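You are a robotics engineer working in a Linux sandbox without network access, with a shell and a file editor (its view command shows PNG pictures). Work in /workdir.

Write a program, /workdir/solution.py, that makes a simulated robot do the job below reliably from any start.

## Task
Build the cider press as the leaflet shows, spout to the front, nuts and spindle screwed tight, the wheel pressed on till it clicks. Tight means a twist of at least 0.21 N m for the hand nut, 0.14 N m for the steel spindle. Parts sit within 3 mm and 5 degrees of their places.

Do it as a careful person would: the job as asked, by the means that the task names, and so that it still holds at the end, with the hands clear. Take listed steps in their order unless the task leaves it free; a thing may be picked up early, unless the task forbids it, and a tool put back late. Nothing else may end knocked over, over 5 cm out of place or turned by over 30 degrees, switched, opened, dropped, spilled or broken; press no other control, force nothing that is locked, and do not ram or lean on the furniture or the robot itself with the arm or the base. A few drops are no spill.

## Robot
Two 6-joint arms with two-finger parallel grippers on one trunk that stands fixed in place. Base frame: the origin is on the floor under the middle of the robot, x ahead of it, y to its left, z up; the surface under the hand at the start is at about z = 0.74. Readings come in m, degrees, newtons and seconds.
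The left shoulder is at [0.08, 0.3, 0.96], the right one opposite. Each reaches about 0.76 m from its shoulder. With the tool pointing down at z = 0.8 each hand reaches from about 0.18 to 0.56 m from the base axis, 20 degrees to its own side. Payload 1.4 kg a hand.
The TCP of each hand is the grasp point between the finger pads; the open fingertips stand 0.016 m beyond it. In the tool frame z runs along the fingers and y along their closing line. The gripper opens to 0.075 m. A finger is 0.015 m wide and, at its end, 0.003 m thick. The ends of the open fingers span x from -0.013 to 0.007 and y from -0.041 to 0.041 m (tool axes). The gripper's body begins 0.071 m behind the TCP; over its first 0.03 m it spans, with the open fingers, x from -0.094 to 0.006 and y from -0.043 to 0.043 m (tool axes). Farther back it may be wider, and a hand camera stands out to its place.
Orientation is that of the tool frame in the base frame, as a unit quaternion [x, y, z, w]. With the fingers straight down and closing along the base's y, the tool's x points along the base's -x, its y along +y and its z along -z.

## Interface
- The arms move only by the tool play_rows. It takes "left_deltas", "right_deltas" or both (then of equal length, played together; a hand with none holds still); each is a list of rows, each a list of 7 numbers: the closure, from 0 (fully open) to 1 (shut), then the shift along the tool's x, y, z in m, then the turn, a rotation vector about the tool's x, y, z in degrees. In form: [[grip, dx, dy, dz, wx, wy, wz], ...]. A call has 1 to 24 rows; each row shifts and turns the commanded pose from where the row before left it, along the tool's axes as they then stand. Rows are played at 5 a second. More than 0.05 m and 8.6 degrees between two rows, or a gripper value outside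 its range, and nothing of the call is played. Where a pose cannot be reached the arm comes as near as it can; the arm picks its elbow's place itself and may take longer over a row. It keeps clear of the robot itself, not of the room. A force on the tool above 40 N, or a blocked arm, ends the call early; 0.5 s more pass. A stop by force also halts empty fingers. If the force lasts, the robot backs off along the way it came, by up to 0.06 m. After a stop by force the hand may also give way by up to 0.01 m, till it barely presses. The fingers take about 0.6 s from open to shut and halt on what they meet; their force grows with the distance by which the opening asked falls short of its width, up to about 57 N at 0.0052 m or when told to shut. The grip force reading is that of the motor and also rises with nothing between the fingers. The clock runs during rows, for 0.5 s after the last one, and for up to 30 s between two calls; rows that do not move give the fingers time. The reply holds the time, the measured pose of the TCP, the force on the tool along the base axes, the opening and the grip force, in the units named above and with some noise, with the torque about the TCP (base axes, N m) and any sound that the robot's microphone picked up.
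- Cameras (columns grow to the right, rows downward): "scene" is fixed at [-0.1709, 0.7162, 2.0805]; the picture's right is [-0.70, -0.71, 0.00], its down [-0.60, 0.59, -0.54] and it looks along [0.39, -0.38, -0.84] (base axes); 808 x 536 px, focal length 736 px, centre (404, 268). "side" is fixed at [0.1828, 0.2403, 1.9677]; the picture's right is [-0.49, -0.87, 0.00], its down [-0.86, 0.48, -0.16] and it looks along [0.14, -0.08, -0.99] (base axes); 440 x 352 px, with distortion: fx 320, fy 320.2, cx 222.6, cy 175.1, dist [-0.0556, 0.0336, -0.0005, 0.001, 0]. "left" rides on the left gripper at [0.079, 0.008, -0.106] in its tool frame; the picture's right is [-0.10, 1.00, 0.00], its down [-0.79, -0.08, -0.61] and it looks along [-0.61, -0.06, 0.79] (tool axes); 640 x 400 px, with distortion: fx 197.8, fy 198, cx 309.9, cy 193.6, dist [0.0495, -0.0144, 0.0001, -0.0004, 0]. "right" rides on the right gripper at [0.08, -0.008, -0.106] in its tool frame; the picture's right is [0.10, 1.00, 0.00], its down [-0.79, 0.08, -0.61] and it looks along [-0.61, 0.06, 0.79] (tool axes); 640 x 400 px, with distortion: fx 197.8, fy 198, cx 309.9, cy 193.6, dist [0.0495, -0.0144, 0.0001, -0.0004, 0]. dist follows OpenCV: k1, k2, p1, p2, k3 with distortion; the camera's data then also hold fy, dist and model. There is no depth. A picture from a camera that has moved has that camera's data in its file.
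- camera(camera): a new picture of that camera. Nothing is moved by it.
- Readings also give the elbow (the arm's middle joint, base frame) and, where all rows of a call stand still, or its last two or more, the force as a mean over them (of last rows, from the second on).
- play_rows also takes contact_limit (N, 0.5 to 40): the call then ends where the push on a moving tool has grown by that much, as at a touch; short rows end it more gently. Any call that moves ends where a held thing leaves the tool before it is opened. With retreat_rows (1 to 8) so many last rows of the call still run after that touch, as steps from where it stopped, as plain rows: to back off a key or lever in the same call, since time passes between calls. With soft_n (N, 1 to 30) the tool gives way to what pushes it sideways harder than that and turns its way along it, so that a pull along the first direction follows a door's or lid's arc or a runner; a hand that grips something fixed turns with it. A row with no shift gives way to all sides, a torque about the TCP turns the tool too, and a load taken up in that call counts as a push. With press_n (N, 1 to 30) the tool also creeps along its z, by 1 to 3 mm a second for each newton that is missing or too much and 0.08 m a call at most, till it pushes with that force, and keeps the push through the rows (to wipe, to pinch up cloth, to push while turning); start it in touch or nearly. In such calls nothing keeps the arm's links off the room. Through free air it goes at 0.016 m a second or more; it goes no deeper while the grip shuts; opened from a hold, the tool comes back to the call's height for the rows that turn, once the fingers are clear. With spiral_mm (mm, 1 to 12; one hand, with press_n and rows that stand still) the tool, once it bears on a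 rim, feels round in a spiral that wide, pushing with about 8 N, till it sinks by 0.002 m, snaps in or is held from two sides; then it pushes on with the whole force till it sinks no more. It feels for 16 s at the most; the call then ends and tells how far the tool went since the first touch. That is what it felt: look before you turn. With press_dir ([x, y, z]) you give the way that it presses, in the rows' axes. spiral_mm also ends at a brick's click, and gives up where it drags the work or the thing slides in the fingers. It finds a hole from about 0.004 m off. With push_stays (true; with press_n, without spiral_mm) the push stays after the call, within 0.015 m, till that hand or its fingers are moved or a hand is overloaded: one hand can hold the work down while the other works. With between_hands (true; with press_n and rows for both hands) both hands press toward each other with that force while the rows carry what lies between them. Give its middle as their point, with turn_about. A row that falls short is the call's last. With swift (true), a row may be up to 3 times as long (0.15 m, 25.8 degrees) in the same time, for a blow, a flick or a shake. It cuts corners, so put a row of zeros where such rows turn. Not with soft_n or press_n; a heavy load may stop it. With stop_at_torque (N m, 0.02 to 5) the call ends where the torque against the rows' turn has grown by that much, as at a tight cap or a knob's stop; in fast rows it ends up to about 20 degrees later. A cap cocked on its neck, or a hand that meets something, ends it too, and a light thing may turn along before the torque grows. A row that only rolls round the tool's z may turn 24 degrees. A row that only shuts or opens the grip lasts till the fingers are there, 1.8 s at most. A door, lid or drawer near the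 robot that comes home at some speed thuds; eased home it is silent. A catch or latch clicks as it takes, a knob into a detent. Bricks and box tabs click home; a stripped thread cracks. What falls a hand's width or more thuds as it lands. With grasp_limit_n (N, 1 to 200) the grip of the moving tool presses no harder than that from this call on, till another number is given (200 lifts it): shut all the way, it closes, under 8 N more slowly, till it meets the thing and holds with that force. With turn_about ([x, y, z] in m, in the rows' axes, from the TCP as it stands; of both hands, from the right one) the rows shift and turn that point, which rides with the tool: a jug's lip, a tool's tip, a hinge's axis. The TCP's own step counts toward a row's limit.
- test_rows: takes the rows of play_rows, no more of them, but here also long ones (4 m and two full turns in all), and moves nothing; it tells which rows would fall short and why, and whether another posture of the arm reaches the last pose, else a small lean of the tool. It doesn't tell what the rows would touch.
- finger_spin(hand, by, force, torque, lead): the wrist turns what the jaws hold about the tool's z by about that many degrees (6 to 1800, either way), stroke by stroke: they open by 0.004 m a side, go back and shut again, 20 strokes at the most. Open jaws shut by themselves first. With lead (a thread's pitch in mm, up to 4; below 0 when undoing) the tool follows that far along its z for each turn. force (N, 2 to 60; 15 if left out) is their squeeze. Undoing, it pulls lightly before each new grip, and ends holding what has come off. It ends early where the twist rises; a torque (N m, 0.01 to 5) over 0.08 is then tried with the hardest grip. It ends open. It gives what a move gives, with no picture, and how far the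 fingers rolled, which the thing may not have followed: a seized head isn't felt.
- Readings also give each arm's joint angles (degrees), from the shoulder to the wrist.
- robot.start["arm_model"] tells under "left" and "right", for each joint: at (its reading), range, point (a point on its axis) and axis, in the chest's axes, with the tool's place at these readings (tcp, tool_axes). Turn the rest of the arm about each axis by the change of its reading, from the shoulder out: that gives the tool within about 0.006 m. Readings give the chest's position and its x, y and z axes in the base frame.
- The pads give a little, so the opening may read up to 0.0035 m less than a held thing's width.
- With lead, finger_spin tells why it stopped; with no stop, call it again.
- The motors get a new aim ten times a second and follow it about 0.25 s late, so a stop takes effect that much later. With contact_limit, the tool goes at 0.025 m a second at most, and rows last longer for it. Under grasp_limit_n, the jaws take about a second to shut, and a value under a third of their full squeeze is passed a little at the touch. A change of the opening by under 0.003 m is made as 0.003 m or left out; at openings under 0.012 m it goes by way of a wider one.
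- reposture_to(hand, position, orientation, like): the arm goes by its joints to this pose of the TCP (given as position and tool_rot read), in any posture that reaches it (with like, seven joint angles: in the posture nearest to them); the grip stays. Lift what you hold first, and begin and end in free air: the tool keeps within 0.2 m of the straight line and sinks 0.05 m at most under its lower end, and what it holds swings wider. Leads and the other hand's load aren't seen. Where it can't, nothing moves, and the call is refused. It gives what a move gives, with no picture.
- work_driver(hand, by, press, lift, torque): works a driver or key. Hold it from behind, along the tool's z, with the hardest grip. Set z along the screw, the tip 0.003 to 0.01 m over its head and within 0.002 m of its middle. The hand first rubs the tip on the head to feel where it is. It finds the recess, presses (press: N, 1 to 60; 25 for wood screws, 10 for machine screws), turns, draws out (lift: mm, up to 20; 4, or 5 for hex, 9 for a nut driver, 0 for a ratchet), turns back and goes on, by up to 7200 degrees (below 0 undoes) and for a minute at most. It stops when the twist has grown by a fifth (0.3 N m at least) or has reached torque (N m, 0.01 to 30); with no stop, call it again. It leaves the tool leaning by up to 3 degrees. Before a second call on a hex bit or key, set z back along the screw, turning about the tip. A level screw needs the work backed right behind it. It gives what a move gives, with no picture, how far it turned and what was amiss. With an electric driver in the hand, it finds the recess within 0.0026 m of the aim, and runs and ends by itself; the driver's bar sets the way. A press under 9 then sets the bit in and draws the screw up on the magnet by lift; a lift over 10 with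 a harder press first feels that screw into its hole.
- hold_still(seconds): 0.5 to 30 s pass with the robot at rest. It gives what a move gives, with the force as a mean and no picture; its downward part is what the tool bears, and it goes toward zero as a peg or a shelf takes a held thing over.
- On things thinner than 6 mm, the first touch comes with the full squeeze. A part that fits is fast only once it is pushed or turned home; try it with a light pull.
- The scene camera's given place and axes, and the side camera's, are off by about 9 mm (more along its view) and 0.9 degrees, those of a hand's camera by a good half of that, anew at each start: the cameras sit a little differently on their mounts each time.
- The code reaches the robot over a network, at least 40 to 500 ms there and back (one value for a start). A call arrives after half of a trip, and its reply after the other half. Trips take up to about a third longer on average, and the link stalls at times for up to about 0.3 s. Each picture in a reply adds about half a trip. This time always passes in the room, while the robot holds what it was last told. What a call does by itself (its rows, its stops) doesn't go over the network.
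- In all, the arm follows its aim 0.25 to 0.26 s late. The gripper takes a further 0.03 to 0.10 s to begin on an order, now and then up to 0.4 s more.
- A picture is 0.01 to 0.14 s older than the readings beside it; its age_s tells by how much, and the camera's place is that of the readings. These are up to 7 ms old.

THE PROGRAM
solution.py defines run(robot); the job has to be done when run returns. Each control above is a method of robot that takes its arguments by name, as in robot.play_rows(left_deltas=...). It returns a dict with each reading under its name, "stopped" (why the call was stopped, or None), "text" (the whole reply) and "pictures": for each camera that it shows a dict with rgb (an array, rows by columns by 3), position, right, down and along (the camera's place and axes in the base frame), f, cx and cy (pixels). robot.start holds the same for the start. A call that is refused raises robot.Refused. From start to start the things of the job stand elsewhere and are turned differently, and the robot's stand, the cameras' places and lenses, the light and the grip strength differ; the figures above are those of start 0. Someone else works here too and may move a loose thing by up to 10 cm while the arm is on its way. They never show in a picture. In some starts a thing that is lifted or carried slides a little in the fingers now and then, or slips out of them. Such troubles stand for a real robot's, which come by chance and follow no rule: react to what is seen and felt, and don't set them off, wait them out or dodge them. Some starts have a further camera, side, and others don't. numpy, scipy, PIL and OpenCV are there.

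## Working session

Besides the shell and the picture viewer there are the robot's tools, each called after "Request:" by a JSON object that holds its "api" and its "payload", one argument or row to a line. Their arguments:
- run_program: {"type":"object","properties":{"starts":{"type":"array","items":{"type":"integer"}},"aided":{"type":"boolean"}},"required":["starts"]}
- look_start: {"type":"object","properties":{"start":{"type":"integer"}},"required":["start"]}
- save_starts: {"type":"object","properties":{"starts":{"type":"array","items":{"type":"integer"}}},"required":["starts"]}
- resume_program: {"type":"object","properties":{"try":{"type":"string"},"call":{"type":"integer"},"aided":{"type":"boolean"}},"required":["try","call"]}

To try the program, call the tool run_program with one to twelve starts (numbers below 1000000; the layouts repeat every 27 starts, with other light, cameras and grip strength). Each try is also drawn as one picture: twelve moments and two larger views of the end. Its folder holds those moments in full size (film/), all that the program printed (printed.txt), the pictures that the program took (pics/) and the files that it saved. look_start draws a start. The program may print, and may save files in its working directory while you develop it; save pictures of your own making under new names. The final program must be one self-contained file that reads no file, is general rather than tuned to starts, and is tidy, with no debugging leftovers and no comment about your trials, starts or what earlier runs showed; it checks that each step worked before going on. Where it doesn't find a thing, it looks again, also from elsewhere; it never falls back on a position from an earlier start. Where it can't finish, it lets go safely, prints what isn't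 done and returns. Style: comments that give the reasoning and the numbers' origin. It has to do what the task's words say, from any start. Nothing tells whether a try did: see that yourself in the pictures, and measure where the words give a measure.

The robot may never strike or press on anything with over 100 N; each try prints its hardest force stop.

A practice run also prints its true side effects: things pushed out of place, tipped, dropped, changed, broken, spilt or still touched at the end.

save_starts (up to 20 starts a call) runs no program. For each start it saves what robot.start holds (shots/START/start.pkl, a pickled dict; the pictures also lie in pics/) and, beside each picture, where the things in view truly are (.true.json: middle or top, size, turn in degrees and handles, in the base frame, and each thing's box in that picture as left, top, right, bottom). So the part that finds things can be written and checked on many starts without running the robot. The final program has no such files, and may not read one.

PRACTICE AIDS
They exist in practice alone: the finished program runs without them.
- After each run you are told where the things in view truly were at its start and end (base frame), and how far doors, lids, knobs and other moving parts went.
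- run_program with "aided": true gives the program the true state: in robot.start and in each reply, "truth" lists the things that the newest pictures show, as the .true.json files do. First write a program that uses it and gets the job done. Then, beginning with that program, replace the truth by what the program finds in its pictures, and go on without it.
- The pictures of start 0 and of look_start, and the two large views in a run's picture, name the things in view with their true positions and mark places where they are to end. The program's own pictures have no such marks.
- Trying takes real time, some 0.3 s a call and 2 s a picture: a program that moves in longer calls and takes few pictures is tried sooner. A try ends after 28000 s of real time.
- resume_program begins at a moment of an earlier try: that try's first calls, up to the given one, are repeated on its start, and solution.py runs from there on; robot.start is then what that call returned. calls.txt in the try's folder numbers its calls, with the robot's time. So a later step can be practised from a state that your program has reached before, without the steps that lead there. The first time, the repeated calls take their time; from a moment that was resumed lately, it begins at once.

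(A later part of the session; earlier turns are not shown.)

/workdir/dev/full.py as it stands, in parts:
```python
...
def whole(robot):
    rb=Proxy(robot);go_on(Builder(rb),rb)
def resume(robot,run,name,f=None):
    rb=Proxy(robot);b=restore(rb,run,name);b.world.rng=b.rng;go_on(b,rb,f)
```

Request:
{"api": "run_program", "payload": {
  "starts": [1,7,2,13,15,9],
  "aided": true
}}

```text
start 1: the program ran to its end; ended at 2451 s after 1334 calls; force stops 0; side effects: none; picture: runs/035_start1/film.png
truly, at the start (base frame, m): juice pan middle [0.39, 0.472, 0.752], turned -180.0 degrees; slotted ring middle [0.616, 0.4, 0.75], turned 115.0 degrees; oak stave middle [0.301, -0.063, 0.798], turned -94.0 degrees; oak stave middle [0.297, -0.116, 0.798], turned -94.0 degrees; oak stave middle [0.294, -0.17, 0.798], turned -94.0 degrees; oak stave middle [0.291, -0.224, 0.798], turned -94.0 degrees; oak stave middle [0.351, -0.066, 0.798], turned -94.0 degrees; oak stave middle [0.347, -0.12, 0.798], turned -94.0 degrees; oak stave middle [0.344, -0.174, 0.798], turned -94.0 degrees; oak stave middle [0.34, -0.227, 0.798], turned -94.0 degrees; top hoop middle [0.612, -0.133, 0.749], turned 143.0 degrees; wooden ram middle [0.596, -0.371, 0.798], turned -101.0 degrees; cross beam middle [0.288, 0.165, 0.751], turned -88.0 degrees; hand nut middle [0.289, 0.611, 0.749], turned -76.0 degrees; hand nut middle [0.344, 0.316, 0.749], turned -100.0 degrees; steel spindle middle [0.426, -0.43, 0.751], turned -23.0 degrees
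truly, at the end (base frame, m): juice pan middle [0.479, 0.151, 0.774], turned -90.0 degrees; slotted ring middle [0.496, 0.15, 0.776], turned 90.0 degrees; oak stave middle [0.539, 0.193, 0.82], turned -45.0 degrees; oak stave middle [0.496, 0.211, 0.82], turned 0.0 degrees; oak stave middle [0.454, 0.193, 0.82], turned -135.0 degrees; oak stave middle [0.496, 0.09, 0.82], turned 180.0 degrees; oak stave middle [0.556, 0.15, 0.82], turned -90.0 degrees; oak stave middle [0.538, 0.108, 0.82], turned 45.0 degrees; oak stave middle [0.453, 0.109, 0.82], turned -45.0 degrees; oak stave middle [0.436, 0.15, 0.82], turned -90.0 degrees; top hoop middle [0.496, 0.15, 0.867], turned -180.0 degrees; wooden ram middle [0.495, 0.15, 0.832], turned -52.0 degrees; cross beam middle [0.494, 0.15, 0.916], turned 90.0 degrees; hand nut middle [0.495, 0.028, 0.936], turned 154.0 degrees; hand nut middle [0.495, 0.272, 0.936], turned 176.0 degrees; steel spindle middle [0.494, 0.15, 0.93], turned -134.0 degrees
l cam 0.2mm 0.05° (0.2s) bas96/31
    turn 32 60.0 0.02 2.0 1266  F [ 1.2 -0.4  0.6] w25.4 m85/101  
  #1269 l cam 0.4mm 0.21° (0.2s) bas96/33 sta0/8
    turn 33 60.0 0.06 1.8 1271  F [ 0.9 -0.5 -0.9] w25.4 m87/102  
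  #1274 l cam 0.8mm 0.19° (0.2s) bas100/32 sta0/9
    turn 34 60.0 0.03 1.5 1276  F [ 0.9 -0.8  0.4] w25.4 m86/103  
  #1279 l cam 0.5mm 0.08° (0.2s) bas100/31
    turn 35 60.0 0.02 1.1 1281  F [-0.1 -0.5  0.7] w25.4 m84/102  
  #1284 l cam 0.9mm 0.03° (0.2s) bas100/32 sta0/9
    turn 36 10.0 0.03 0.8 1286  F [ 1.9 -0.1  0.5] w25.2 m88/101  
    turn 36 20.0 0.08 0.8 1287  F [ 0.6 -1.6  1. ] w25.2 m88/101  
    turn 36 30.0 0.21 0.8 1288  F [ 0.6 -0.3 -0.1] w25.2 m88/101  
    turn 36 35.0 0.24 0.8 1289  F [ 1.3 -0.8  0.7] w25.2 m88/101  
    turn 36 40.0 0.33 0.8 1290  F [ 2.1 -3.3  1.7] w25.2 m88/101  
  #1294 l cam 0.5mm 0.20° (0.2s) bas100/54
++ done 15 spindle fails 0 at [0.1 -0.0 151.2 | -0.4 -1.9 -131.9] truth ([494, 150, 930], -134.0)
== snap s15 call 1294 t 2386.0
-- fit 16 wheel call 1294 t 2386.0
    direct wheel 0.8 1294  F [ 0.9 -0.1 -0.4] w44.2   
    take wheel left grip 1 tilt 33 at [0.43 0.68 0.75] None
  #1297 l cam 0.6mm 0.35° (0.1s) 
  #1304 l cam 0.2mm 0.04° (0.1s) 
  #1307 l cam 0.1mm 0.06° (0.1s) 
  #1313 l cam 0.2mm 0.05° (0.1s) whe*92/114
  #1317 l cam 1.2mm 0.15° (0.2s) bas95/24 sta44/18 whe*99/107
  #1319 l cam 0.5mm 0.06° (0.2s) bas87/54 sta40/20 whe*99/101
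    hover 1319 [-0.7 -0.2 14.0 | -0.2 -0.2 -0.1] F [ 0.7 -0.5 -0.6] w25.2 m99/101  
    down 1320 [-0.8 0.9 10.8 | -0.0 0.3 0.2] F [ 0.9 -0.6 -0.1] w25.2 m99/101  
    down 1321 [-1.0 0.1 3.1 | 0.1 -0.1 -0.1] F [ 1.1  0.  -0.7] w25.2 m99/101  
  #1322 l cam 0.3mm 0.14° (0.2s) bas86/68 sta40/22 whe*96/90
    look 1322 [-0.9 -0.4 2.9 | 0.0 -0.4 0.0] F [ 1.1  0.  -0.7] w25.2 m96/90  
    press 4 1323  F [ 1.9 -0.7  0.4] w25.2 m96/90  
    press 8 1324  F [ 3.1 -1.   3.9] w25.2 m96/90  
    press 12 1325  F [ 1.7 -1.   6.9] w25.2 m96/90  
    press 16 1326  F [ 2.2 -1.9 11.8] w25.2 m96/90  
    press 20 1327  F [ 2.3 -1.4 16.4] w25.2 m96/90  
!! call 1328 play_rows heard snap stopped None
    press 24 1328  F [ 2.2 -2.5 17.7] w25.2 m96/90 snap 
  #1332 l cam 1.1mm 0.28° (0.2s) bas97/36
    left 1332 [-0.7 -0.8 -0.6 | 1.1 -0.1 -0.1] F [1.1 0.  0.5] w40.1 m95/90  
++ done 16 wheel fails 0 at [-1.4 0.7 217.7 | -0.6 -0.5 -27.6] truth None
== snap s16 call 1332 t 2445.1
BUILT
RESULT done 17 failures [(13, 'nut', 1)] time 2816 wait 2661 robot 2451 calls 1334

start 7: the program ran to its end; ended at 550 s after 303 calls; force stops 0; side effects: none; picture: runs/035_start7/film.png
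truly, at the start (base frame, m): juice pan middle [0.44, 0.472, 0.752], turned -180.0 degrees; slotted ring middle [0.649, 0.441, 0.75], turned 19.0 degrees; oak stave middle [0.384, -0.039, 0.798], turned -103.0 degrees; oak stave middle [0.371, -0.092, 0.798], turned -103.0 degrees; oak stave middle [0.359, -0.144, 0.798], turned -103.0 degrees; oak stave middle [0.346, -0.197, 0.798], turned -103.0 degrees; oak stave middle [0.433, -0.051, 0.798], turned -103.0 degrees; oak stave middle [0.42, -0.103, 0.798], turned -103.0 degrees; oak stave middle [0.407, -0.156, 0.798], turned -103.0 degrees; oak stave middle [0.395, -0.208, 0.798], turned -103.0 degrees; top hoop middle [0.614, -0.125, 0.749], turned 4.0 degrees; wooden ram middle [0.631, -0.278, 0.798], turned -77.0 degrees; cross beam middle [0.373, 0.154, 0.751], turned -81.0 degrees; hand nut middle [0.377, 0.593, 0.749], turned -60.0 degrees; hand nut middle [0.358, 0.328, 0.749], turned -88.0 degrees; steel spindle middle [0.523, -0.412, 0.751], turned -39.0 degrees
truly, at the end (base frame, m): juice pan middle [0.529, 0.15, 0.774], turned -90.0 degrees; slotted ring middle [0.545, 0.149, 0.776], turned 0.0 degrees; oak stave middle [0.587, 0.192, 0.82], turned -45.0 degrees; oak stave middle [0.371, -0.092, 0.798], turned -103.0 degrees; oak stave middle [0.359, -0.144, 0.798], turned -103.0 degrees; oak stave middle [0.346, -0.197, 0.798], turned -103.0 degrees; oak stave middle [0.605, 0.149, 0.82], turned -90.0 degrees; oak stave middle [0.42, -0.103, 0.798], turned -103.0 degrees; oak stave middle [0.407, -0.156, 0.798], turned -103.0 degrees; oak stave middle [0.485, 0.149, 0.82], turned -90.0 degrees; top hoop middle [0.614, -0.125, 0.749], turned 4.0 degrees; wooden ram middle [0.631, -0.278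, 0.798], turned -77.0 degrees; cross beam middle [0.373, 0.154, 0.751], turned -81.0 degrees; hand nut middle [0.377, 0.593, 0.749], turned -60.0 degrees; hand nut middle [0.358, 0.328, 0.749], turned -88.0 degrees; steel spindle middle [0.523, -0.412, 0.751], turned -39.0 degrees
1.2 0.1] F [-0.7  0.4 -0.1] w9.0 m100/78  
    down 261 [1.1 -1.2 6.8 | -0.1 -0.2 -0.3] F [-0.2 -0.1  0.2] w9.0 m100/78  
  #262 l cam 0.8mm 0.02° (0.2s) bas100/104 sta*100/68
    look 262 [1.4 -2.0 6.9 | -0.0 -0.0 -0.3] F [-0.2 -0.1  0.2] w9.0 m100/68  
  #265 l cam 0.4mm 0.11° (0.2s) bas98/94
    left 265 [-0.8 -0.0 0.0 | 0.8 0.7 -0.7] F [2.  0.5 0.3] w23.9 m98/58  
++ done 4 stave fails 0 at [42.1 41.8 29.2 | 1.4 -0.3 134.3] truth ([587, 192, 820], -45.0)
== snap s04 call 265 t 480.3
-- fit 5 stave call 265 t 480.3
While fitting the stave: the place of the stave is out of reach.
== snap t0265 call 265 t 480.3
-- fit 5 stave call 270 t 490.7
While fitting the stave: the place of the stave is out of reach.
== snap t0270 call 270 t 490.7
-- fit 5 stave call 275 t 500.9
While fitting the stave: the place of the stave is out of reach.
== snap t0275 call 275 t 500.9
-- fit 5 stave call 280 t 512.3
While fitting the stave: the place of the stave is out of reach.
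== snap t0280 call 280 t 512.3
-- fit 5 stave call 283 t 516.8
While fitting the stave: the place of the stave is out of reach.
== snap t0283 call 283 t 516.8
-- fit 5 stave call 286 t 521.3
While fitting the stave: the place of the stave is out of reach.
== snap t0286 call 286 t 521.3
-- fit 5 stave call 289 t 525.8
While fitting the stave: the place of the stave is out of reach.
== snap t0289 call 289 t 525.8
-- fit 5 stave call 292 t 530.3
While fitting the stave: the place of the stave is out of reach.
== snap t0292 call 292 t 530.3
-- fit 5 stave call 295 t 534.9
While fitting the stave: the place of the stave is out of reach.
== snap t0295 call 295 t 534.9
-- fit 5 stave call 298 t 539.4
While fitting the stave: the place of the stave is out of reach.
== snap t0298 call 298 t 539.4
-- fit 5 stave call 301 t 543.9
While fitting the stave: the place of the stave is out of reach.
Traceback (most recent call last):
  File "/workdir/dev/full.py", line 29, in go_on
    b.build();print('BUILT')
    ~~~~~~~^^
  File "/workdir/dev/sol.py", line 2290, in build
    self.fit(seat)
    ~~~~~~~~^^^^^^
  File "/workdir/dev/full.py", line 11, in fit
    _fit(b,seat)
    ~~~~^^^^^^^^
  File "/workdir/dev/sol.py", line 2250, in fit
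    thing = self.fetch(loose, seat)
  File "/workdir/dev/sol.py", line 2098, in fetch
    raise Trouble(f"the place of the {kind.name} is out of reach")
sol.Trouble: the place of the stave is out of reach
RESULT done 5 failures [(5, 'stave', 11)] time 539 wait 466 robot 550 calls 303

start 2: the program ran to its end; ended at 785 s after 450 calls; force stops 0; side effects: none; picture: runs/035_start2/film.png
truly, at the start (base frame, m): juice pan middle [0.492, 0.421, 0.752], turned 180.0 degrees; slotted ring middle [0.694, 0.365, 0.75], turned -13.0 degrees; oak stave middle [0.4, -0.107, 0.798], turned -92.0 degrees; oak stave middle [0.398, -0.161, 0.798], turned -92.0 degrees; oak stave middle [0.396, -0.215, 0.798], turned -92.0 degrees; oak stave middle [0.394, -0.269, 0.798], turned -92.0 degrees; oak stave middle [0.45, -0.109, 0.798], turned -92.0 degrees; oak stave middle [0.448, -0.163, 0.798], turned -92.0 degrees; oak stave middle [0.446, -0.217, 0.798], turned -92.0 degrees; oak stave middle [0.444, -0.271, 0.798], turned -92.0 degrees; top hoop middle [0.658, -0.183, 0.749], turned 154.0 degrees; wooden ram middle [0.558, -0.377, 0.798], turned -176.0 degrees; cross beam middle [0.424, 0.081, 0.751], turned -87.0 degrees; hand nut middle [0.448, 0.58, 0.749], turned -69.0 degrees; hand nut middle [0.402, 0.27, 0.749], turned -82.0 degrees; steel spindle middle [0.392, -0.368, 0.751], turned -164.0 degrees
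truly, at the end (base frame, m): juice pan middle [0.578, 0.098, 0.774], turned -92.0 degrees; slotted ring middle [0.806, 0.037, 0.75], turned -168.0 degrees; oak stave middle [0.4, -0.107, 0.798], turned -92.0 degrees; oak stave middle [0.398, -0.161, 0.798], turned -92.0 degrees; oak stave middle [0.396, -0.215, 0.798], turned -92.0 degrees; oak stave middle [0.394, -0.269, 0.798], turned -92.0 degrees; oak stave middle [0.633, -0.154, 0.76], turned 35.0 degrees; oak stave middle [0.448, -0.163, 0.798], turned -92.0 degrees; oak stave middle [0.542, -0.199, 0.745], turned 42.0 degrees; oak stave middle [0.444, -0.271, 0.798], turned -92.0 degrees; top hoop middle [0.658, -0.183, 0.749], turned 154.0 degrees; wooden ram middle [0.558, -0.377, 0.798], turned -176.0 degrees; cross beam middle [0.424, 0.081, 0.751], turned -87.0 degrees; hand nut middle [0.448, 0.58, 0.749], turned -69.0 degrees; hand nut middle [0.402, 0.27, 0.749], turned -82.0 degrees; steel spindle middle [0.392, -0.368, 0.751], turned -164.0 degrees
s98/184 sta13/37 sta9/33 rin21/61
  #415 r cam 2.6mm 0.25° (0.2s) bas95/101 sta9/63 sta4/87 rin21/61
  #399 r cam 1.6mm 0.17° (0.0s) bas95/101 sta4/87 rin21/61
  #402 r cam 0.0mm 0.00° (0.0s) bas95/101 sta17/134 sta4/87 rin21/61
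  #405 r cam 0.0mm 0.00° (0.0s) bas95/101 sta18/74 sta4/87 rin21/61
  #408 r cam 0.1mm 0.02° (0.0s) bas95/101 sta4/87 rin21/61
  #411 r cam 0.2mm 0.06° (0.0s) bas95/101 sta4/87 rin21/61
  #415 r cam 0.1mm 0.04° (0.0s) bas95/101 sta4/87 rin21/61
  #419 r cam 1.2mm 0.04° (0.2s) bas90/191 sta0/9
  #422 r cam 2.0mm 0.45° (0.2s) bas92/172 sta16/31 rin12/47
    find stave 0.69 [ 0.43 -0.27  0.79] True 422  F [0.4 0.5 0.7] w24.1 m78/38  
-- fit 3 stave call 422 t 723.9
    direct stave inf 422  F [0.4 0.5 0.7] w24.1   
While fitting the stave: the stave is out of reach.
== snap t0422 call 422 t 723.9
-- fit 3 stave call 427 t 737.8
    direct stave inf 427  F [-0.2  0.   0.1] w24.1   
While fitting the stave: the stave is out of reach.
== snap t0427 call 427 t 737.8
-- fit 3 stave call 432 t 748.3
    direct stave inf 432  F [-0.   0.1 -0.1] w24.1   
While fitting the stave: the stave is out of reach.
== snap t0432 call 432 t 748.3
-- fit 3 stave call 437 t 759.0
    direct stave inf 437  F [ 0.2  0.1 -0.1] w24.1   
While fitting the stave: the stave is out of reach.
== snap t0437 call 437 t 759.0
-- fit 3 stave call 441 t 767.2
    direct stave inf 441  F [-0.1  0.1 -0. ] w24.1   
While fitting the stave: the stave is out of reach.
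== snap t0441 call 441 t 767.2
-- fit 3 stave call 444 t 771.9
    direct stave inf 444  F [0.1 0.2 0.2] w24.1   
While fitting the stave: the stave is out of reach.
== snap t0444 call 444 t 771.9
-- fit 3 stave call 447 t 776.6
    direct stave inf 447  F [ 0.2 -0.1 -0. ] w24.1   
While fitting the stave: the stave is out of reach.
Traceback (most recent call last):
  File "/workdir/dev/full.py", line 29, in go_on
    b.build();print('BUILT')
    ~~~~~~~^^
  File "/workdir/dev/sol.py", line 2290, in build
    self.fit(seat)
    ~~~~~~~~^^^^^^
  File "/workdir/dev/full.py", line 11, in fit
    _fit(b,seat)
    ~~~~^^^^^^^^
  File "/workdir/dev/sol.py", line 2250, in fit
    thing = self.fetch(loose, seat)
  File "/workdir/dev/sol.py", line 2124, in fetch
    do()
    ~~^^
  File "/workdir/dev/sol.py", line 2048, in draw_near
    raise Trouble(f"the {thing.kind.name} is out of reach")
sol.Trouble: the stave is out of reach
RESULT done 3 failures [(3, 'stave', 11)] time 824 wait 725 robot 785 calls 450

start 13: the program ran to its end; ended at 543 s after 352 calls; force stops 0; side effects: none; picture: runs/035_start13/film.png
truly, at the start (base frame, m): juice pan middle [0.49, 0.522, 0.752], turned -180.0 degrees; slotted ring middle [0.703, 0.633, 0.75], turned -178.0 degrees; oak stave middle [0.401, -0.045, 0.798], turned -89.0 degrees; oak stave middle [0.402, -0.099, 0.798], turned -89.0 degrees; oak stave middle [0.403, -0.153, 0.798], turned -89.0 degrees; oak stave middle [0.404, -0.207, 0.798], turned -89.0 degrees; oak stave middle [0.451, -0.045, 0.798], turned -89.0 degrees; oak stave middle [0.452, -0.099, 0.798], turned -89.0 degrees; oak stave middle [0.453, -0.153, 0.798], turned -89.0 degrees; oak stave middle [0.454, -0.207, 0.798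], turned -89.0 degrees; top hoop middle [0.687, -0.072, 0.749], turned -50.0 degrees; wooden ram middle [0.574, -0.322, 0.798], turned 173.0 degrees; cross beam middle [0.423, 0.149, 0.751], turned -98.0 degrees; hand nut middle [0.4, 0.631, 0.749], turned -98.0 degrees; hand nut middle [0.39, 0.339, 0.749], turned -91.0 degrees; steel spindle middle [0.54, -0.176, 0.751], turned -57.0 degrees
truly, at the end (base frame, m): juice pan middle [0.579, 0.202, 0.774], turned -90.0 degrees; slotted ring middle [0.595, 0.202, 0.776], turned 135.0 degrees; oak stave middle [0.535, 0.203, 0.82], turned -90.0 degrees; oak stave middle [0.637, 0.245, 0.82], turned -45.0 degrees; oak stave middle [0.403, -0.153, 0.798], turned -89.0 degrees; oak stave middle [0.404, -0.207, 0.798], turned -89.0 degrees; oak stave middle [0.655, 0.202, 0.82], turned -90.0 degrees; oak stave middle [0.452, -0.099, 0.798], turned -89.0 degrees; oak stave middle [0.453, -0.153, 0.798], turned -89.0 degrees; oak stave middle [0.454, -0.207, 0.798], turned -89.0 degrees; top hoop middle [0.687, -0.072, 0.749], turned -50.0 degrees; wooden ram middle [0.574, -0.322, 0.798], turned 173.0 degrees; cross beam middle [0.423, 0.149, 0.751], turned -98.0 degrees; hand nut middle [0.4, 0.631, 0.749], turned -98.0 degrees; hand nut middle [0.39, 0.339, 0.749], turned -91.0 degrees; steel spindle middle [0.54, -0.176, 0.751], turned -57.0 degrees
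2] F [-1.9  0.1 -1.8] w9.1 m100/73  
    down 312 [0.2 -1.5 10.0 | -0.5 -0.0 0.1] F [-0.1  0.5 -0.4] w9.1 m100/73  
  #313 l cam 0.9mm 0.17° (0.2s) bas99/101 sta*100/72
    look 313 [0.4 -0.6 10.0 | -0.1 0.5 -0.2] F [-0.1  0.5 -0.4] w9.1 m100/72  
  #316 l cam 0.9mm 0.12° (0.2s) bas98/99
    left 316 [-0.1 -0.2 -0.3 | -0.2 -0.6 -0.5] F [-0.6 -0.2 -1.2] w23.9 m98/58  
++ done 4 stave fails 0 at [42.7 44.2 29.1 | -0.3 -0.0 134.3] truth ([637, 245, 820], -45.0)
== snap s04 call 316 t 485.1
-- fit 5 stave call 316 t 485.1
While fitting the stave: the place of the stave is out of reach.
== snap t0316 call 316 t 485.1
-- fit 5 stave call 321 t 495.2
While fitting the stave: the place of the stave is out of reach.
== snap t0321 call 321 t 495.2
-- fit 5 stave call 325 t 501.6
While fitting the stave: the place of the stave is out of reach.
== snap t0325 call 325 t 501.6
-- fit 5 stave call 329 t 508.7
While fitting the stave: the place of the stave is out of reach.
== snap t0329 call 329 t 508.7
-- fit 5 stave call 332 t 512.8
While fitting the stave: the place of the stave is out of reach.
== snap t0332 call 332 t 512.8
-- fit 5 stave call 335 t 516.9
While fitting the stave: the place of the stave is out of reach.
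== snap t0335 call 335 t 516.9
-- fit 5 stave call 338 t 521.0
While fitting the stave: the place of the stave is out of reach.
== snap t0338 call 338 t 521.0
-- fit 5 stave call 341 t 525.1
While fitting the stave: the place of the stave is out of reach.
== snap t0341 call 341 t 525.1
-- fit 5 stave call 344 t 529.2
While fitting the stave: the place of the stave is out of reach.
== snap t0344 call 344 t 529.2
-- fit 5 stave call 347 t 533.3
While fitting the stave: the place of the stave is out of reach.
== snap t0347 call 347 t 533.3
-- fit 5 stave call 350 t 537.4
While fitting the stave: the place of the stave is out of reach.
Traceback (most recent call last):
  File "/workdir/dev/full.py", line 29, in go_on
    b.build();print('BUILT')
    ~~~~~~~^^
  File "/workdir/dev/sol.py", line 2290, in build
    self.fit(seat)
    ~~~~~~~~^^^^^^
  File "/workdir/dev/full.py", line 11, in fit
    _fit(b,seat)
    ~~~~^^^^^^^^
  File "/workdir/dev/sol.py", line 2250, in fit
    thing = self.fetch(loose, seat)
  File "/workdir/dev/sol.py", line 2098, in fetch
    raise Trouble(f"the place of the {kind.name} is out of reach")
sol.Trouble: the place of the stave is out of reach
RESULT done 5 failures [(5, 'stave', 11)] time 587 wait 510 robot 543 calls 352

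start 15: the program ran to its end; ended at 2269 s after 1195 calls; force stops 1, the hardest at 54 N; side effects: none; picture: runs/035_start15/film.png
truly, at the start (base frame, m): juice pan middle [0.39, 0.372, 0.752], turned -180.0 degrees; slotted ring middle [0.581, 0.374, 0.75], turned 8.0 degrees; oak stave middle [0.344, -0.194, 0.798], turned -95.0 degrees; oak stave middle [0.339, -0.247, 0.798], turned -95.0 degrees; oak stave middle [0.335, -0.301, 0.798], turned -95.0 degrees; oak stave middle [0.33, -0.355, 0.798], turned -95.0 degrees; oak stave middle [0.393, -0.198, 0.798], turned -95.0 degrees; oak stave middle [0.389, -0.252, 0.798], turned -95.0 degrees; oak stave middle [0.384, -0.305, 0.798], turned -95.0 degrees; oak stave middle [0.38, -0.359, 0.798], turned -95.0 degrees; top hoop middle [0.662, -0.195, 0.749], turned 47.0 degrees; wooden ram middle [0.6, -0.383, 0.798], turned -74.0 degrees; cross beam middle [0.335, 0.023, 0.751], turned -94.0 degrees; hand nut middle [0.32, 0.481, 0.749], turned -113.0 degrees; hand nut middle [0.338, 0.207, 0.749], turned -106.0 degrees; steel spindle middle [0.438, -0.104, 0.766], turned -41.0 degrees
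truly, at the end (base frame, m): juice pan middle [0.477, 0.049, 0.774], turned -90.0 degrees; slotted ring middle [0.493, 0.049, 0.776], turned -2.0 degrees; oak stave middle [0.538, 0.09, 0.82], turned -48.0 degrees; oak stave middle [0.491, -0.01, 0.82], turned 177.0 degrees; oak stave middle [0.453, 0.094, 0.82], turned -138.0 degrees; oak stave middle [0.434, 0.052, 0.82], turned 87.0 degrees; oak stave middle [0.449, 0.009, 0.82], turned -48.0 degrees; oak stave middle [0.496, 0.109, 0.82], turned 177.0 degrees; oak stave middle [0.534, 0.005, 0.82], turned -138.0 degrees; oak stave middle [0.553, 0.047, 0.82], turned -93.0 degrees; top hoop middle [0.494, 0.049, 0.867], turned 42.0 degrees; wooden ram middle [0.495, 0.05, 0.832], turned -26.0 degrees; cross beam middle [0.494, 0.049, 0.916], turned -90.0 degrees; hand nut middle [0.495, -0.072, 0.936], turned 88.0 degrees; hand nut middle [0.495, 0.172, 0.936], turned -154.0 degrees; steel spindle middle [0.438, -0.104, 0.766], turned -41.0 degrees
it 15 spindle call 1163 t 2187.6
    direct spindle inf 1163  F [-0.8 -0.3 -1.1] w45.8   
While fitting the spindle: the spindle is out of reach.
== snap t1163 call 1163 t 2187.6
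-- fit 15 spindle call 1168 t 2200.8
    direct spindle inf 1168  F [ 0.   0.1 -0.9] w45.8   
While fitting the spindle: the spindle is out of reach.
== snap t1168 call 1168 t 2200.8
-- fit 15 spindle call 1172 t 2211.0
    direct spindle inf 1172  F [ 0.5  0.7 -1.3] w45.8   
While fitting the spindle: the spindle is out of reach.
== snap t1172 call 1172 t 2211.0
-- fit 15 spindle call 1175 t 2218.3
    direct spindle inf 1175  F [ 1.2 -0.1  0. ] w45.8   
While fitting the spindle: the spindle is out of reach.
== snap t1175 call 1175 t 2218.3
-- fit 15 spindle call 1178 t 2225.5
    direct spindle inf 1178  F [-0.3  0.7  1. ] w45.8   
While fitting the spindle: the spindle is out of reach.
== snap t1178 call 1178 t 2225.5
-- fit 15 spindle call 1181 t 2232.7
    direct spindle inf 1181  F [-0.4  0.1  0.6] w45.8   
While fitting the spindle: the spindle is out of reach.
== snap t1181 call 1181 t 2232.7
-- fit 15 spindle call 1184 t 2239.7
    direct spindle inf 1184  F [-0.1 -0.1 -0.4] w45.8   
While fitting the spindle: the spindle is out of reach.
== snap t1184 call 1184 t 2239.7
-- fit 15 spindle call 1187 t 2246.7
    direct spindle inf 1187  F [-0.3 -1.1  0. ] w45.8   
While fitting the spindle: the spindle is out of reach.
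== snap t1187 call 1187 t 2246.7
-- fit 15 spindle call 1190 t 2253.5
    direct spindle inf 1190  F [-0.1 -0.2  0. ] w45.8   
While fitting the spindle: the spindle is out of reach.
== snap t1190 call 1190 t 2253.5
-- fit 15 spindle call 1193 t 2260.6
    direct spindle inf 1193  F [-0.1  0.   0.2] w45.8   
While fitting the spindle: the spindle is out of reach.
Traceback (most recent call last):
  File "/workdir/dev/full.py", line 29, in go_on
    b.build();print('BUILT')
    ~~~~~~~^^
  File "/workdir/dev/sol.py", line 2290, in build
    self.fit(seat)
    ~~~~~~~~^^^^^^
  File "/workdir/dev/full.py", line 11, in fit
    _fit(b,seat)
    ~~~~^^^^^^^^
  File "/workdir/dev/sol.py", line 2250, in fit
    thing = self.fetch(loose, seat)
  File "/workdir/dev/sol.py", line 2124, in fetch
    do()
    ~~^^
  File "/workdir/dev/sol.py", line 2048, in draw_near
    raise Trouble(f"the {thing.kind.name} is out of reach")
sol.Trouble: the spindle is out of reach
RESULT done 15 failures [(13, 'nut', 1), (15, 'spindle', 11)] time 2657 wait 2487 robot 2269 calls 1195

start 9: the program ran to its end; ended at 485 s after 307 calls; force stops 0; side effects: none; picture: runs/035_start9/film.png
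truly, at the start (base frame, m): juice pan middle [0.44, 0.422, 0.752], turned -180.0 degrees; slotted ring middle [0.667, 0.409, 0.75], turned -42.0 degrees; oak stave middle [0.425, -0.127, 0.798], turned -93.0 degrees; oak stave middle [0.423, -0.181, 0.798], turned -93.0 degrees; oak stave middle [0.42, -0.235, 0.798], turned -93.0 degrees; oak stave middle [0.417, -0.289, 0.798], turned -93.0 degrees; oak stave middle [0.475, -0.129, 0.798], turned -93.0 degrees; oak stave middle [0.472, -0.183, 0.798], turned -93.0 degrees; oak stave middle [0.47, -0.237, 0.798], turned -93.0 degrees; oak stave middle [0.467, -0.291, 0.798], turned -93.0 degrees; top hoop middle [0.746, -0.219, 0.749], turned -94.0 degrees; wooden ram middle [0.608, -0.394, 0.798], turned -126.0 degrees; cross beam middle [0.358, 0.115, 0.751], turned -92.0 degrees; hand nut middle [0.346, 0.564, 0.749], turned -108.0 degrees; hand nut middle [0.358, 0.285, 0.749], turned -90.0 degrees; steel spindle middle [0.435, -0.396, 0.751], turned 164.0 degrees
truly, at the end (base frame, m): juice pan middle [0.528, 0.1, 0.774], turned -90.0 degrees; slotted ring middle [0.544, 0.1, 0.776], turned -44.0 degrees; oak stave middle [0.586, 0.143, 0.82], turned -44.0 degrees; oak stave middle [0.423, -0.181, 0.798], turned -93.0 degrees; oak stave middle [0.42, -0.235, 0.798], turned -93.0 degrees; oak stave middle [0.417, -0.289, 0.798], turned -93.0 degrees; oak stave middle [0.604, 0.101, 0.82], turned -90.0 degrees; oak stave middle [0.473, -0.183, 0.798], turned -93.0 degrees; oak stave middle [0.484, 0.099, 0.82], turned -90.0 degrees; oak stave middle [0.467, -0.291, 0.798], turned -93.0 degrees; top hoop middle [0.746, -0.219, 0.749], turned -94.0 degrees; wooden ram middle [0.608, -0.394, 0.798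], turned -126.0 degrees; cross beam middle [0.358, 0.115, 0.751], turned -92.0 degrees; hand nut middle [0.346, 0.564, 0.749], turned -108.0 degrees; hand nut middle [0.358, 0.285, 0.749], turned -90.0 degrees; steel spindle middle [0.435, -0.396, 0.751], turned 164.0 degrees
m 0.6mm 0.09° (0.2s) bas98/94 sta*100/45
    look 262 [-1.5 1.9 11.9 | 0.1 0.0 0.6] F [ 0.3 -0.1 -0.1] w8.9 m100/45  
  #266 l cam 0.7mm 0.15° (0.2s) bas96/103 sta*92/100
    look 266 [-3.0 2.9 3.1 | 0.5 0.7 0.1] F [-2.1 -0.1 -1. ] w8.9 m92/100  
  #269 l cam 1.4mm 0.17° (0.2s) bas87/228
    left 269 [-0.5 -0.4 -0.0 | 0.1 0.0 -0.6] F [-0.1 -0.8 -0.5] w24.1 m92/105  
++ done 4 stave fails 0 at [41.3 42.5 29.4 | -0.0 -0.0 134.9] truth ([586, 143, 820], -44.0)
== snap s04 call 269 t 422.7
-- fit 5 stave call 269 t 422.7
While fitting the stave: the place of the stave is out of reach.
== snap t0269 call 269 t 422.7
-- fit 5 stave call 274 t 432.0
While fitting the stave: the place of the stave is out of reach.
== snap t0274 call 274 t 432.0
-- fit 5 stave call 279 t 441.2
While fitting the stave: the place of the stave is out of reach.
== snap t0279 call 279 t 441.2
-- fit 5 stave call 284 t 452.1
While fitting the stave: the place of the stave is out of reach.
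== snap t0284 call 284 t 452.1
-- fit 5 stave call 287 t 456.1
While fitting the stave: the place of the stave is out of reach.
== snap t0287 call 287 t 456.1
-- fit 5 stave call 290 t 460.0
While fitting the stave: the place of the stave is out of reach.
== snap t0290 call 290 t 460.0
-- fit 5 stave call 293 t 464.1
While fitting the stave: the place of the stave is out of reach.
== snap t0293 call 293 t 464.1
-- fit 5 stave call 296 t 468.0
While fitting the stave: the place of the stave is out of reach.
== snap t0296 call 296 t 468.0
-- fit 5 stave call 299 t 472.0
While fitting the stave: the place of the stave is out of reach.
== snap t0299 call 299 t 472.0
-- fit 5 stave call 302 t 475.9
While fitting the stave: the place of the stave is out of reach.
== snap t0302 call 302 t 475.9
-- fit 5 stave call 305 t 479.8
While fitting the stave: the place of the stave is out of reach.
Traceback (most recent call last):
  File "/workdir/dev/full.py", line 29, in go_on
    b.build();print('BUILT')
    ~~~~~~~^^
  File "/workdir/dev/sol.py", line 2290, in build
    self.fit(seat)
    ~~~~~~~~^^^^^^
  File "/workdir/dev/full.py", line 11, in fit
    _fit(b,seat)
    ~~~~^^^^^^^^
  File "/workdir/dev/sol.py", line 2250, in fit
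    thing = self.fetch(loose, seat)
  File "/workdir/dev/sol.py", line 2098, in fetch
    raise Trouble(f"the place of the {kind.name} is out of reach")
sol.Trouble: the place of the stave is out of reach
RESULT done 5 failures [(5, 'stave', 11)] time 541 wait 458 robot 485 calls 307
```

```bash
cd /workdir
grep -v "^  #" runs/035_start2/printed.txt | cut -c1-170 | head -90
```

```text
survey base[576 103] rack[ 405 -188] beam[405  83] hoop[ 641 -180] ring[674 368] ram[ 543 -375] wheel[515 596] cup[ 444 -383] nut?[426 582] nut?[379 273] pan[471 423] spi
== snap survey call 70 t 109.2
-- fit 0 pan call 78 t 142.9
    direct pan 0.8 78  F [-0.2 -0.6 -0.2] w75.0   
    take pan left grip 20 tilt 21 at [0.47 0.42 0.75] ([492, 421, 752], 180.0)
    hover 105 [2.2 -0.4 14.5 | -0.3 -0.5 -0.0] F [-1.8 -0.5 -2.7] w1.7 m95/288  
    down 106 [-1.5 0.2 3.9 | 0.1 0.4 -0.1] F [-1.1  0.4 -2.8] w1.7 m95/288  
    down 107 [-1.5 -0.9 0.6 | 0.2 0.2 -0.2] F [-1.8 -0.3 -2.6] w1.7 m95/288  
    look 108 [-1.4 -0.8 0.5 | 0.1 0.3 -0.1] F [-1.8 -0.3 -2.6] w1.7 m77/281  
    look 111 [1.3 -1.2 3.9 | -0.1 -0.0 -0.0] F [ 0.4  0.3 -3. ] w1.7 m83/289  
    look 114 [0.4 0.9 2.7 | -0.0 0.2 0.1] F [-0.8  0.2 -1.6] w1.7 m77/287  
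    left 117 [0.4 1.0 0.1 | -0.0 0.2 0.2] F [ 0.3 -0.6  0.4] w18.7 m80/290  
++ done 0 pan fails 0 at [0.4 1.0 22.0 | -0.0 0.1 0.1] truth ([579, 101, 774], -90.0)
== snap s00 call 117 t 202.2
-- fit 1 ring call 117 t 202.2
    direct ring 1.1 117  F [ 0.3 -0.6  0.4] w18.7   
    take ring left grip 0 tilt 36 at [0.67 0.37 0.75] ([694, 365, 750], -13.0)
    hover 154 [0.9 -0.6 10.8 | -0.3 -0.4 -0.1] F [-0.2 -0.4 -0.8] w19.3 m91/216  
    down 155 [-0.9 -1.4 7.3 | -0.1 -0.1 -0.2] F [ 0.   0.1 -2. ] w19.3 m91/216  
    down 156 [0.8 -0.4 3.8 | -0.1 -0.1 0.1] F [ 0.  -0.8 -1.2] w19.3 m91/216  
    look 157 [1.2 -0.4 4.1 | -0.1 -0.1 -0.1] F [ 0.  -0.8 -1.2] w19.3 m73/184  
    look 160 [-0.1 -0.8 1.1 | 0.4 0.8 -0.2] F [-0.6  0.1 -1.5] w19.3 m70/179  
    left 163 [-0.5 -1.2 -0.7 | -0.0 0.6 -0.7] F [ 0.   0.1 -0.7] w30.4 m66/131  
++ done 1 ring fails 0 at [-0.2 -0.1 25.6 | 0.2 0.3 -0.4] truth ([595, 100, 776], -45.0)
== snap s01 call 163 t 270.8
-- fit 2 stave call 163 t 270.8
    direct stave 3.1 163  F [ 0.   0.1 -0.7] w30.4   
    take stave left grip 1 tilt 48 at [ 0.43 -0.11  0.8 ] ([450, -109, 798], -92.0)
    hover 196 [0.6 0.9 21.4 | 2.5 -0.7 -0.3] F [ 1.4 -1.   0.7] w39.1 m100/118  
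    down 197 [-0.4 1.6 17.9 | 2.6 -0.4 -0.2] F [ 0.7 -0.8  0.4] w39.1 m100/118  
    down 198 [1.4 -0.2 15.3 | 2.0 -0.4 0.1] F [-1.6  2.  -1.1] w39.1 m100/118  
    down 199 [2.6 -0.2 7.1 | 0.2 -0.6 0.1] F [ 0.4 -0.7 -0.3] w39.1 m100/118  
    look 200 [1.8 -0.2 6.9 | 0.2 0.0 -0.0] F [ 0.4 -0.7 -0.3] w39.1 m100/81  
    left 203 [0.0 0.1 1.4 | -0.1 -0.9 -0.5] F [-0.7 -0.6 -0.2] w47.0 m96/104  
++ done 2 stave fails 0 at [60.4 -0.3 29.3 | 0.6 0.5 89.5] truth ([655, 100, 820], -90.0)
== snap s02 call 203 t 329.5
-- fit 3 stave call 203 t 329.5
    direct stave 2.1 203  F [-0.7 -0.6 -0.2] w47.0   
    take stave right grip 0 tilt 51 at [ 0.43 -0.21  0.8 ] ([446, -217, 798], -92.0)
While fitting the stave: the stave is not where it was.
== snap t0210 call 210 t 345.6
-- fit 3 stave call 218 t 359.7
    direct stave 2.4 218  F [-0.3 -0.6 -0.9] w47.0   
    take stave right grip 0 tilt 51 at [ 0.43 -0.21  0.8 ] ([446, -217, 798], -92.0)
    hover 262 [1.3 2.9 22.4 | 2.9 -0.5 -0.0] F [-1.5 -1.9 -1. ] w9.0 m69/69  
    down 263 [1.8 4.8 19.5 | 3.2 -0.8 0.2] F [-2.5 -2.1 -1. ] w9.0 m69/69  
    down 264 [-0.1 0.9 9.9 | 2.0 0.2 0.1] F [2.5 2.9 1.5] w9.0 m69/69  
!! call 265 play_rows heard None stopped stopped in row 13 (right hand): the arm was blocked; the commanded pose is now the measured one
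While fitting the stave: the right arm was stopped: stopped in row 13 (right hand): the arm was blocked; the commanded pose is now the measured one.
== snap t0266 call 266 t 432.4
-- fit 3 stave call 269 t 436.6
    direct stave inf 269  F [-0.2 -0.1  0.1] w47.0   
    by_hand inf 269  F [-0.2 -0.1  0.1] w47.0   
    by_table 5.4 269  F [-0.2 -0.1  0.1] w47.0   
    take stave right grip 0 tilt 42 at [0.52 0.1  0.82] ([534, 100, 837], -91.0)
    direct stave 2.7 276  F [-0.2 -0.1  0.1] w47.0   
    take stave right grip 0 tilt 51 at [ 0.49 -0.14  0.79] ([505, -145, 790], -79.0)
    hover 315 [2.2 2.8 22.2 | 3.0 -0.7 0.2] F [ 0.8 -0.1  0. ] w9.0 m79/69  
    down 316 [-0.0 0.3 14.9 | 2.7 0.0 0.1] F [-0.7 -1.   0. ] w9.0 m79/69  
    down 317 [1.5 0.5 16.2 | 2.3 -0.5 0.2] F [-1.2 -0.9  0.7] w9.0 m79/69  
    down 318 [0.8 3.3 10.1 | 0.4 -0.5 0.3] F [-1.1 -1.  -1.1] w9.0 m79/69  
    look 319 [1.2 -4.8 9.5 | -1.5 -0.8 0.6] F [-1.1 -1.  -1.1] w9.0 m84/132  
    look 324 [0.6 -5.4 1.6 | -1.5 -0.8 1.2] F [2.1 0.7 0.1] w9.0 m68/58  
!! call 349 play_rows heard None stopped stopped in row 7 (right hand): the arm was blocked; the commanded pose is now the measured one
While fitting the stave: the right arm was stopped: stopped in row 7 (right hand): the arm was blocked; the commanded pose is now the measured one.
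== snap t0350 call 350 t 567.5
-- fit 3 stave call 353 t 571.8
    direct stave inf 353  F [ 0.1  0.2 -0. ] w47.0   
    by_hand inf 353  F [ 0.1  0.2 -0. ] w47.0   
    by_table 4.8 353  F [ 0.1  0.2 -0. ] w47.0   
    take stave right grip 0 tilt 41 at [0.51 0.1  0.82] ([533, 102, 834], -91.0)
    direct stave 1.4 361  F [ 0.1  0.2 -0. ] w47.0   
    take stave left grip 0 tilt 42 at [ 0.5  -0.12  0.79] ([448, -163, 798], -92.0)
While fitting the stave: the stave is not where it was.
== snap t0367 call 367 t 608.0
    find stave 0.57 [ 0.55 -0.14  0.79] False 396  F [0.4 0.5 0.7] w24.1 m0/68  
    find stave 0.53 [ 0.55 -0.15  0.79] False 402  F [0.4 0.5 0.7] w24.1 m15/102  
    find stave 0.49 [ 0.54 -0.14  0.79] False 408  F [0.4 0.5 0.7] w24.1 m4/101  
    find stave 0.69 [ 0.43 -0.27  0.79] True 422  F [0.4 0.5 0.7] w24.1 m78/38  
-- fit 3 stave call 422 t 723.9
    direct stave inf 422  F [0.4 0.5 0.7] w24.1   
While fitting the stave: the stave is out of reach.
== snap t0422 call 422 t 723.9
-- fit 3 stave call 427 t 737.8
    direct stave inf 427  F [-0.2  0.   0.1] w24.1   
While fitting the stave: the stave is out of reach.
== snap t0427 call 427 t 737.8
-- fit 3 stave call 432 t 748.3
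    direct stave inf 432  F [-0.   0.1 -0.1] w24.1   
While fitting the stave: the stave is out of reach.
```

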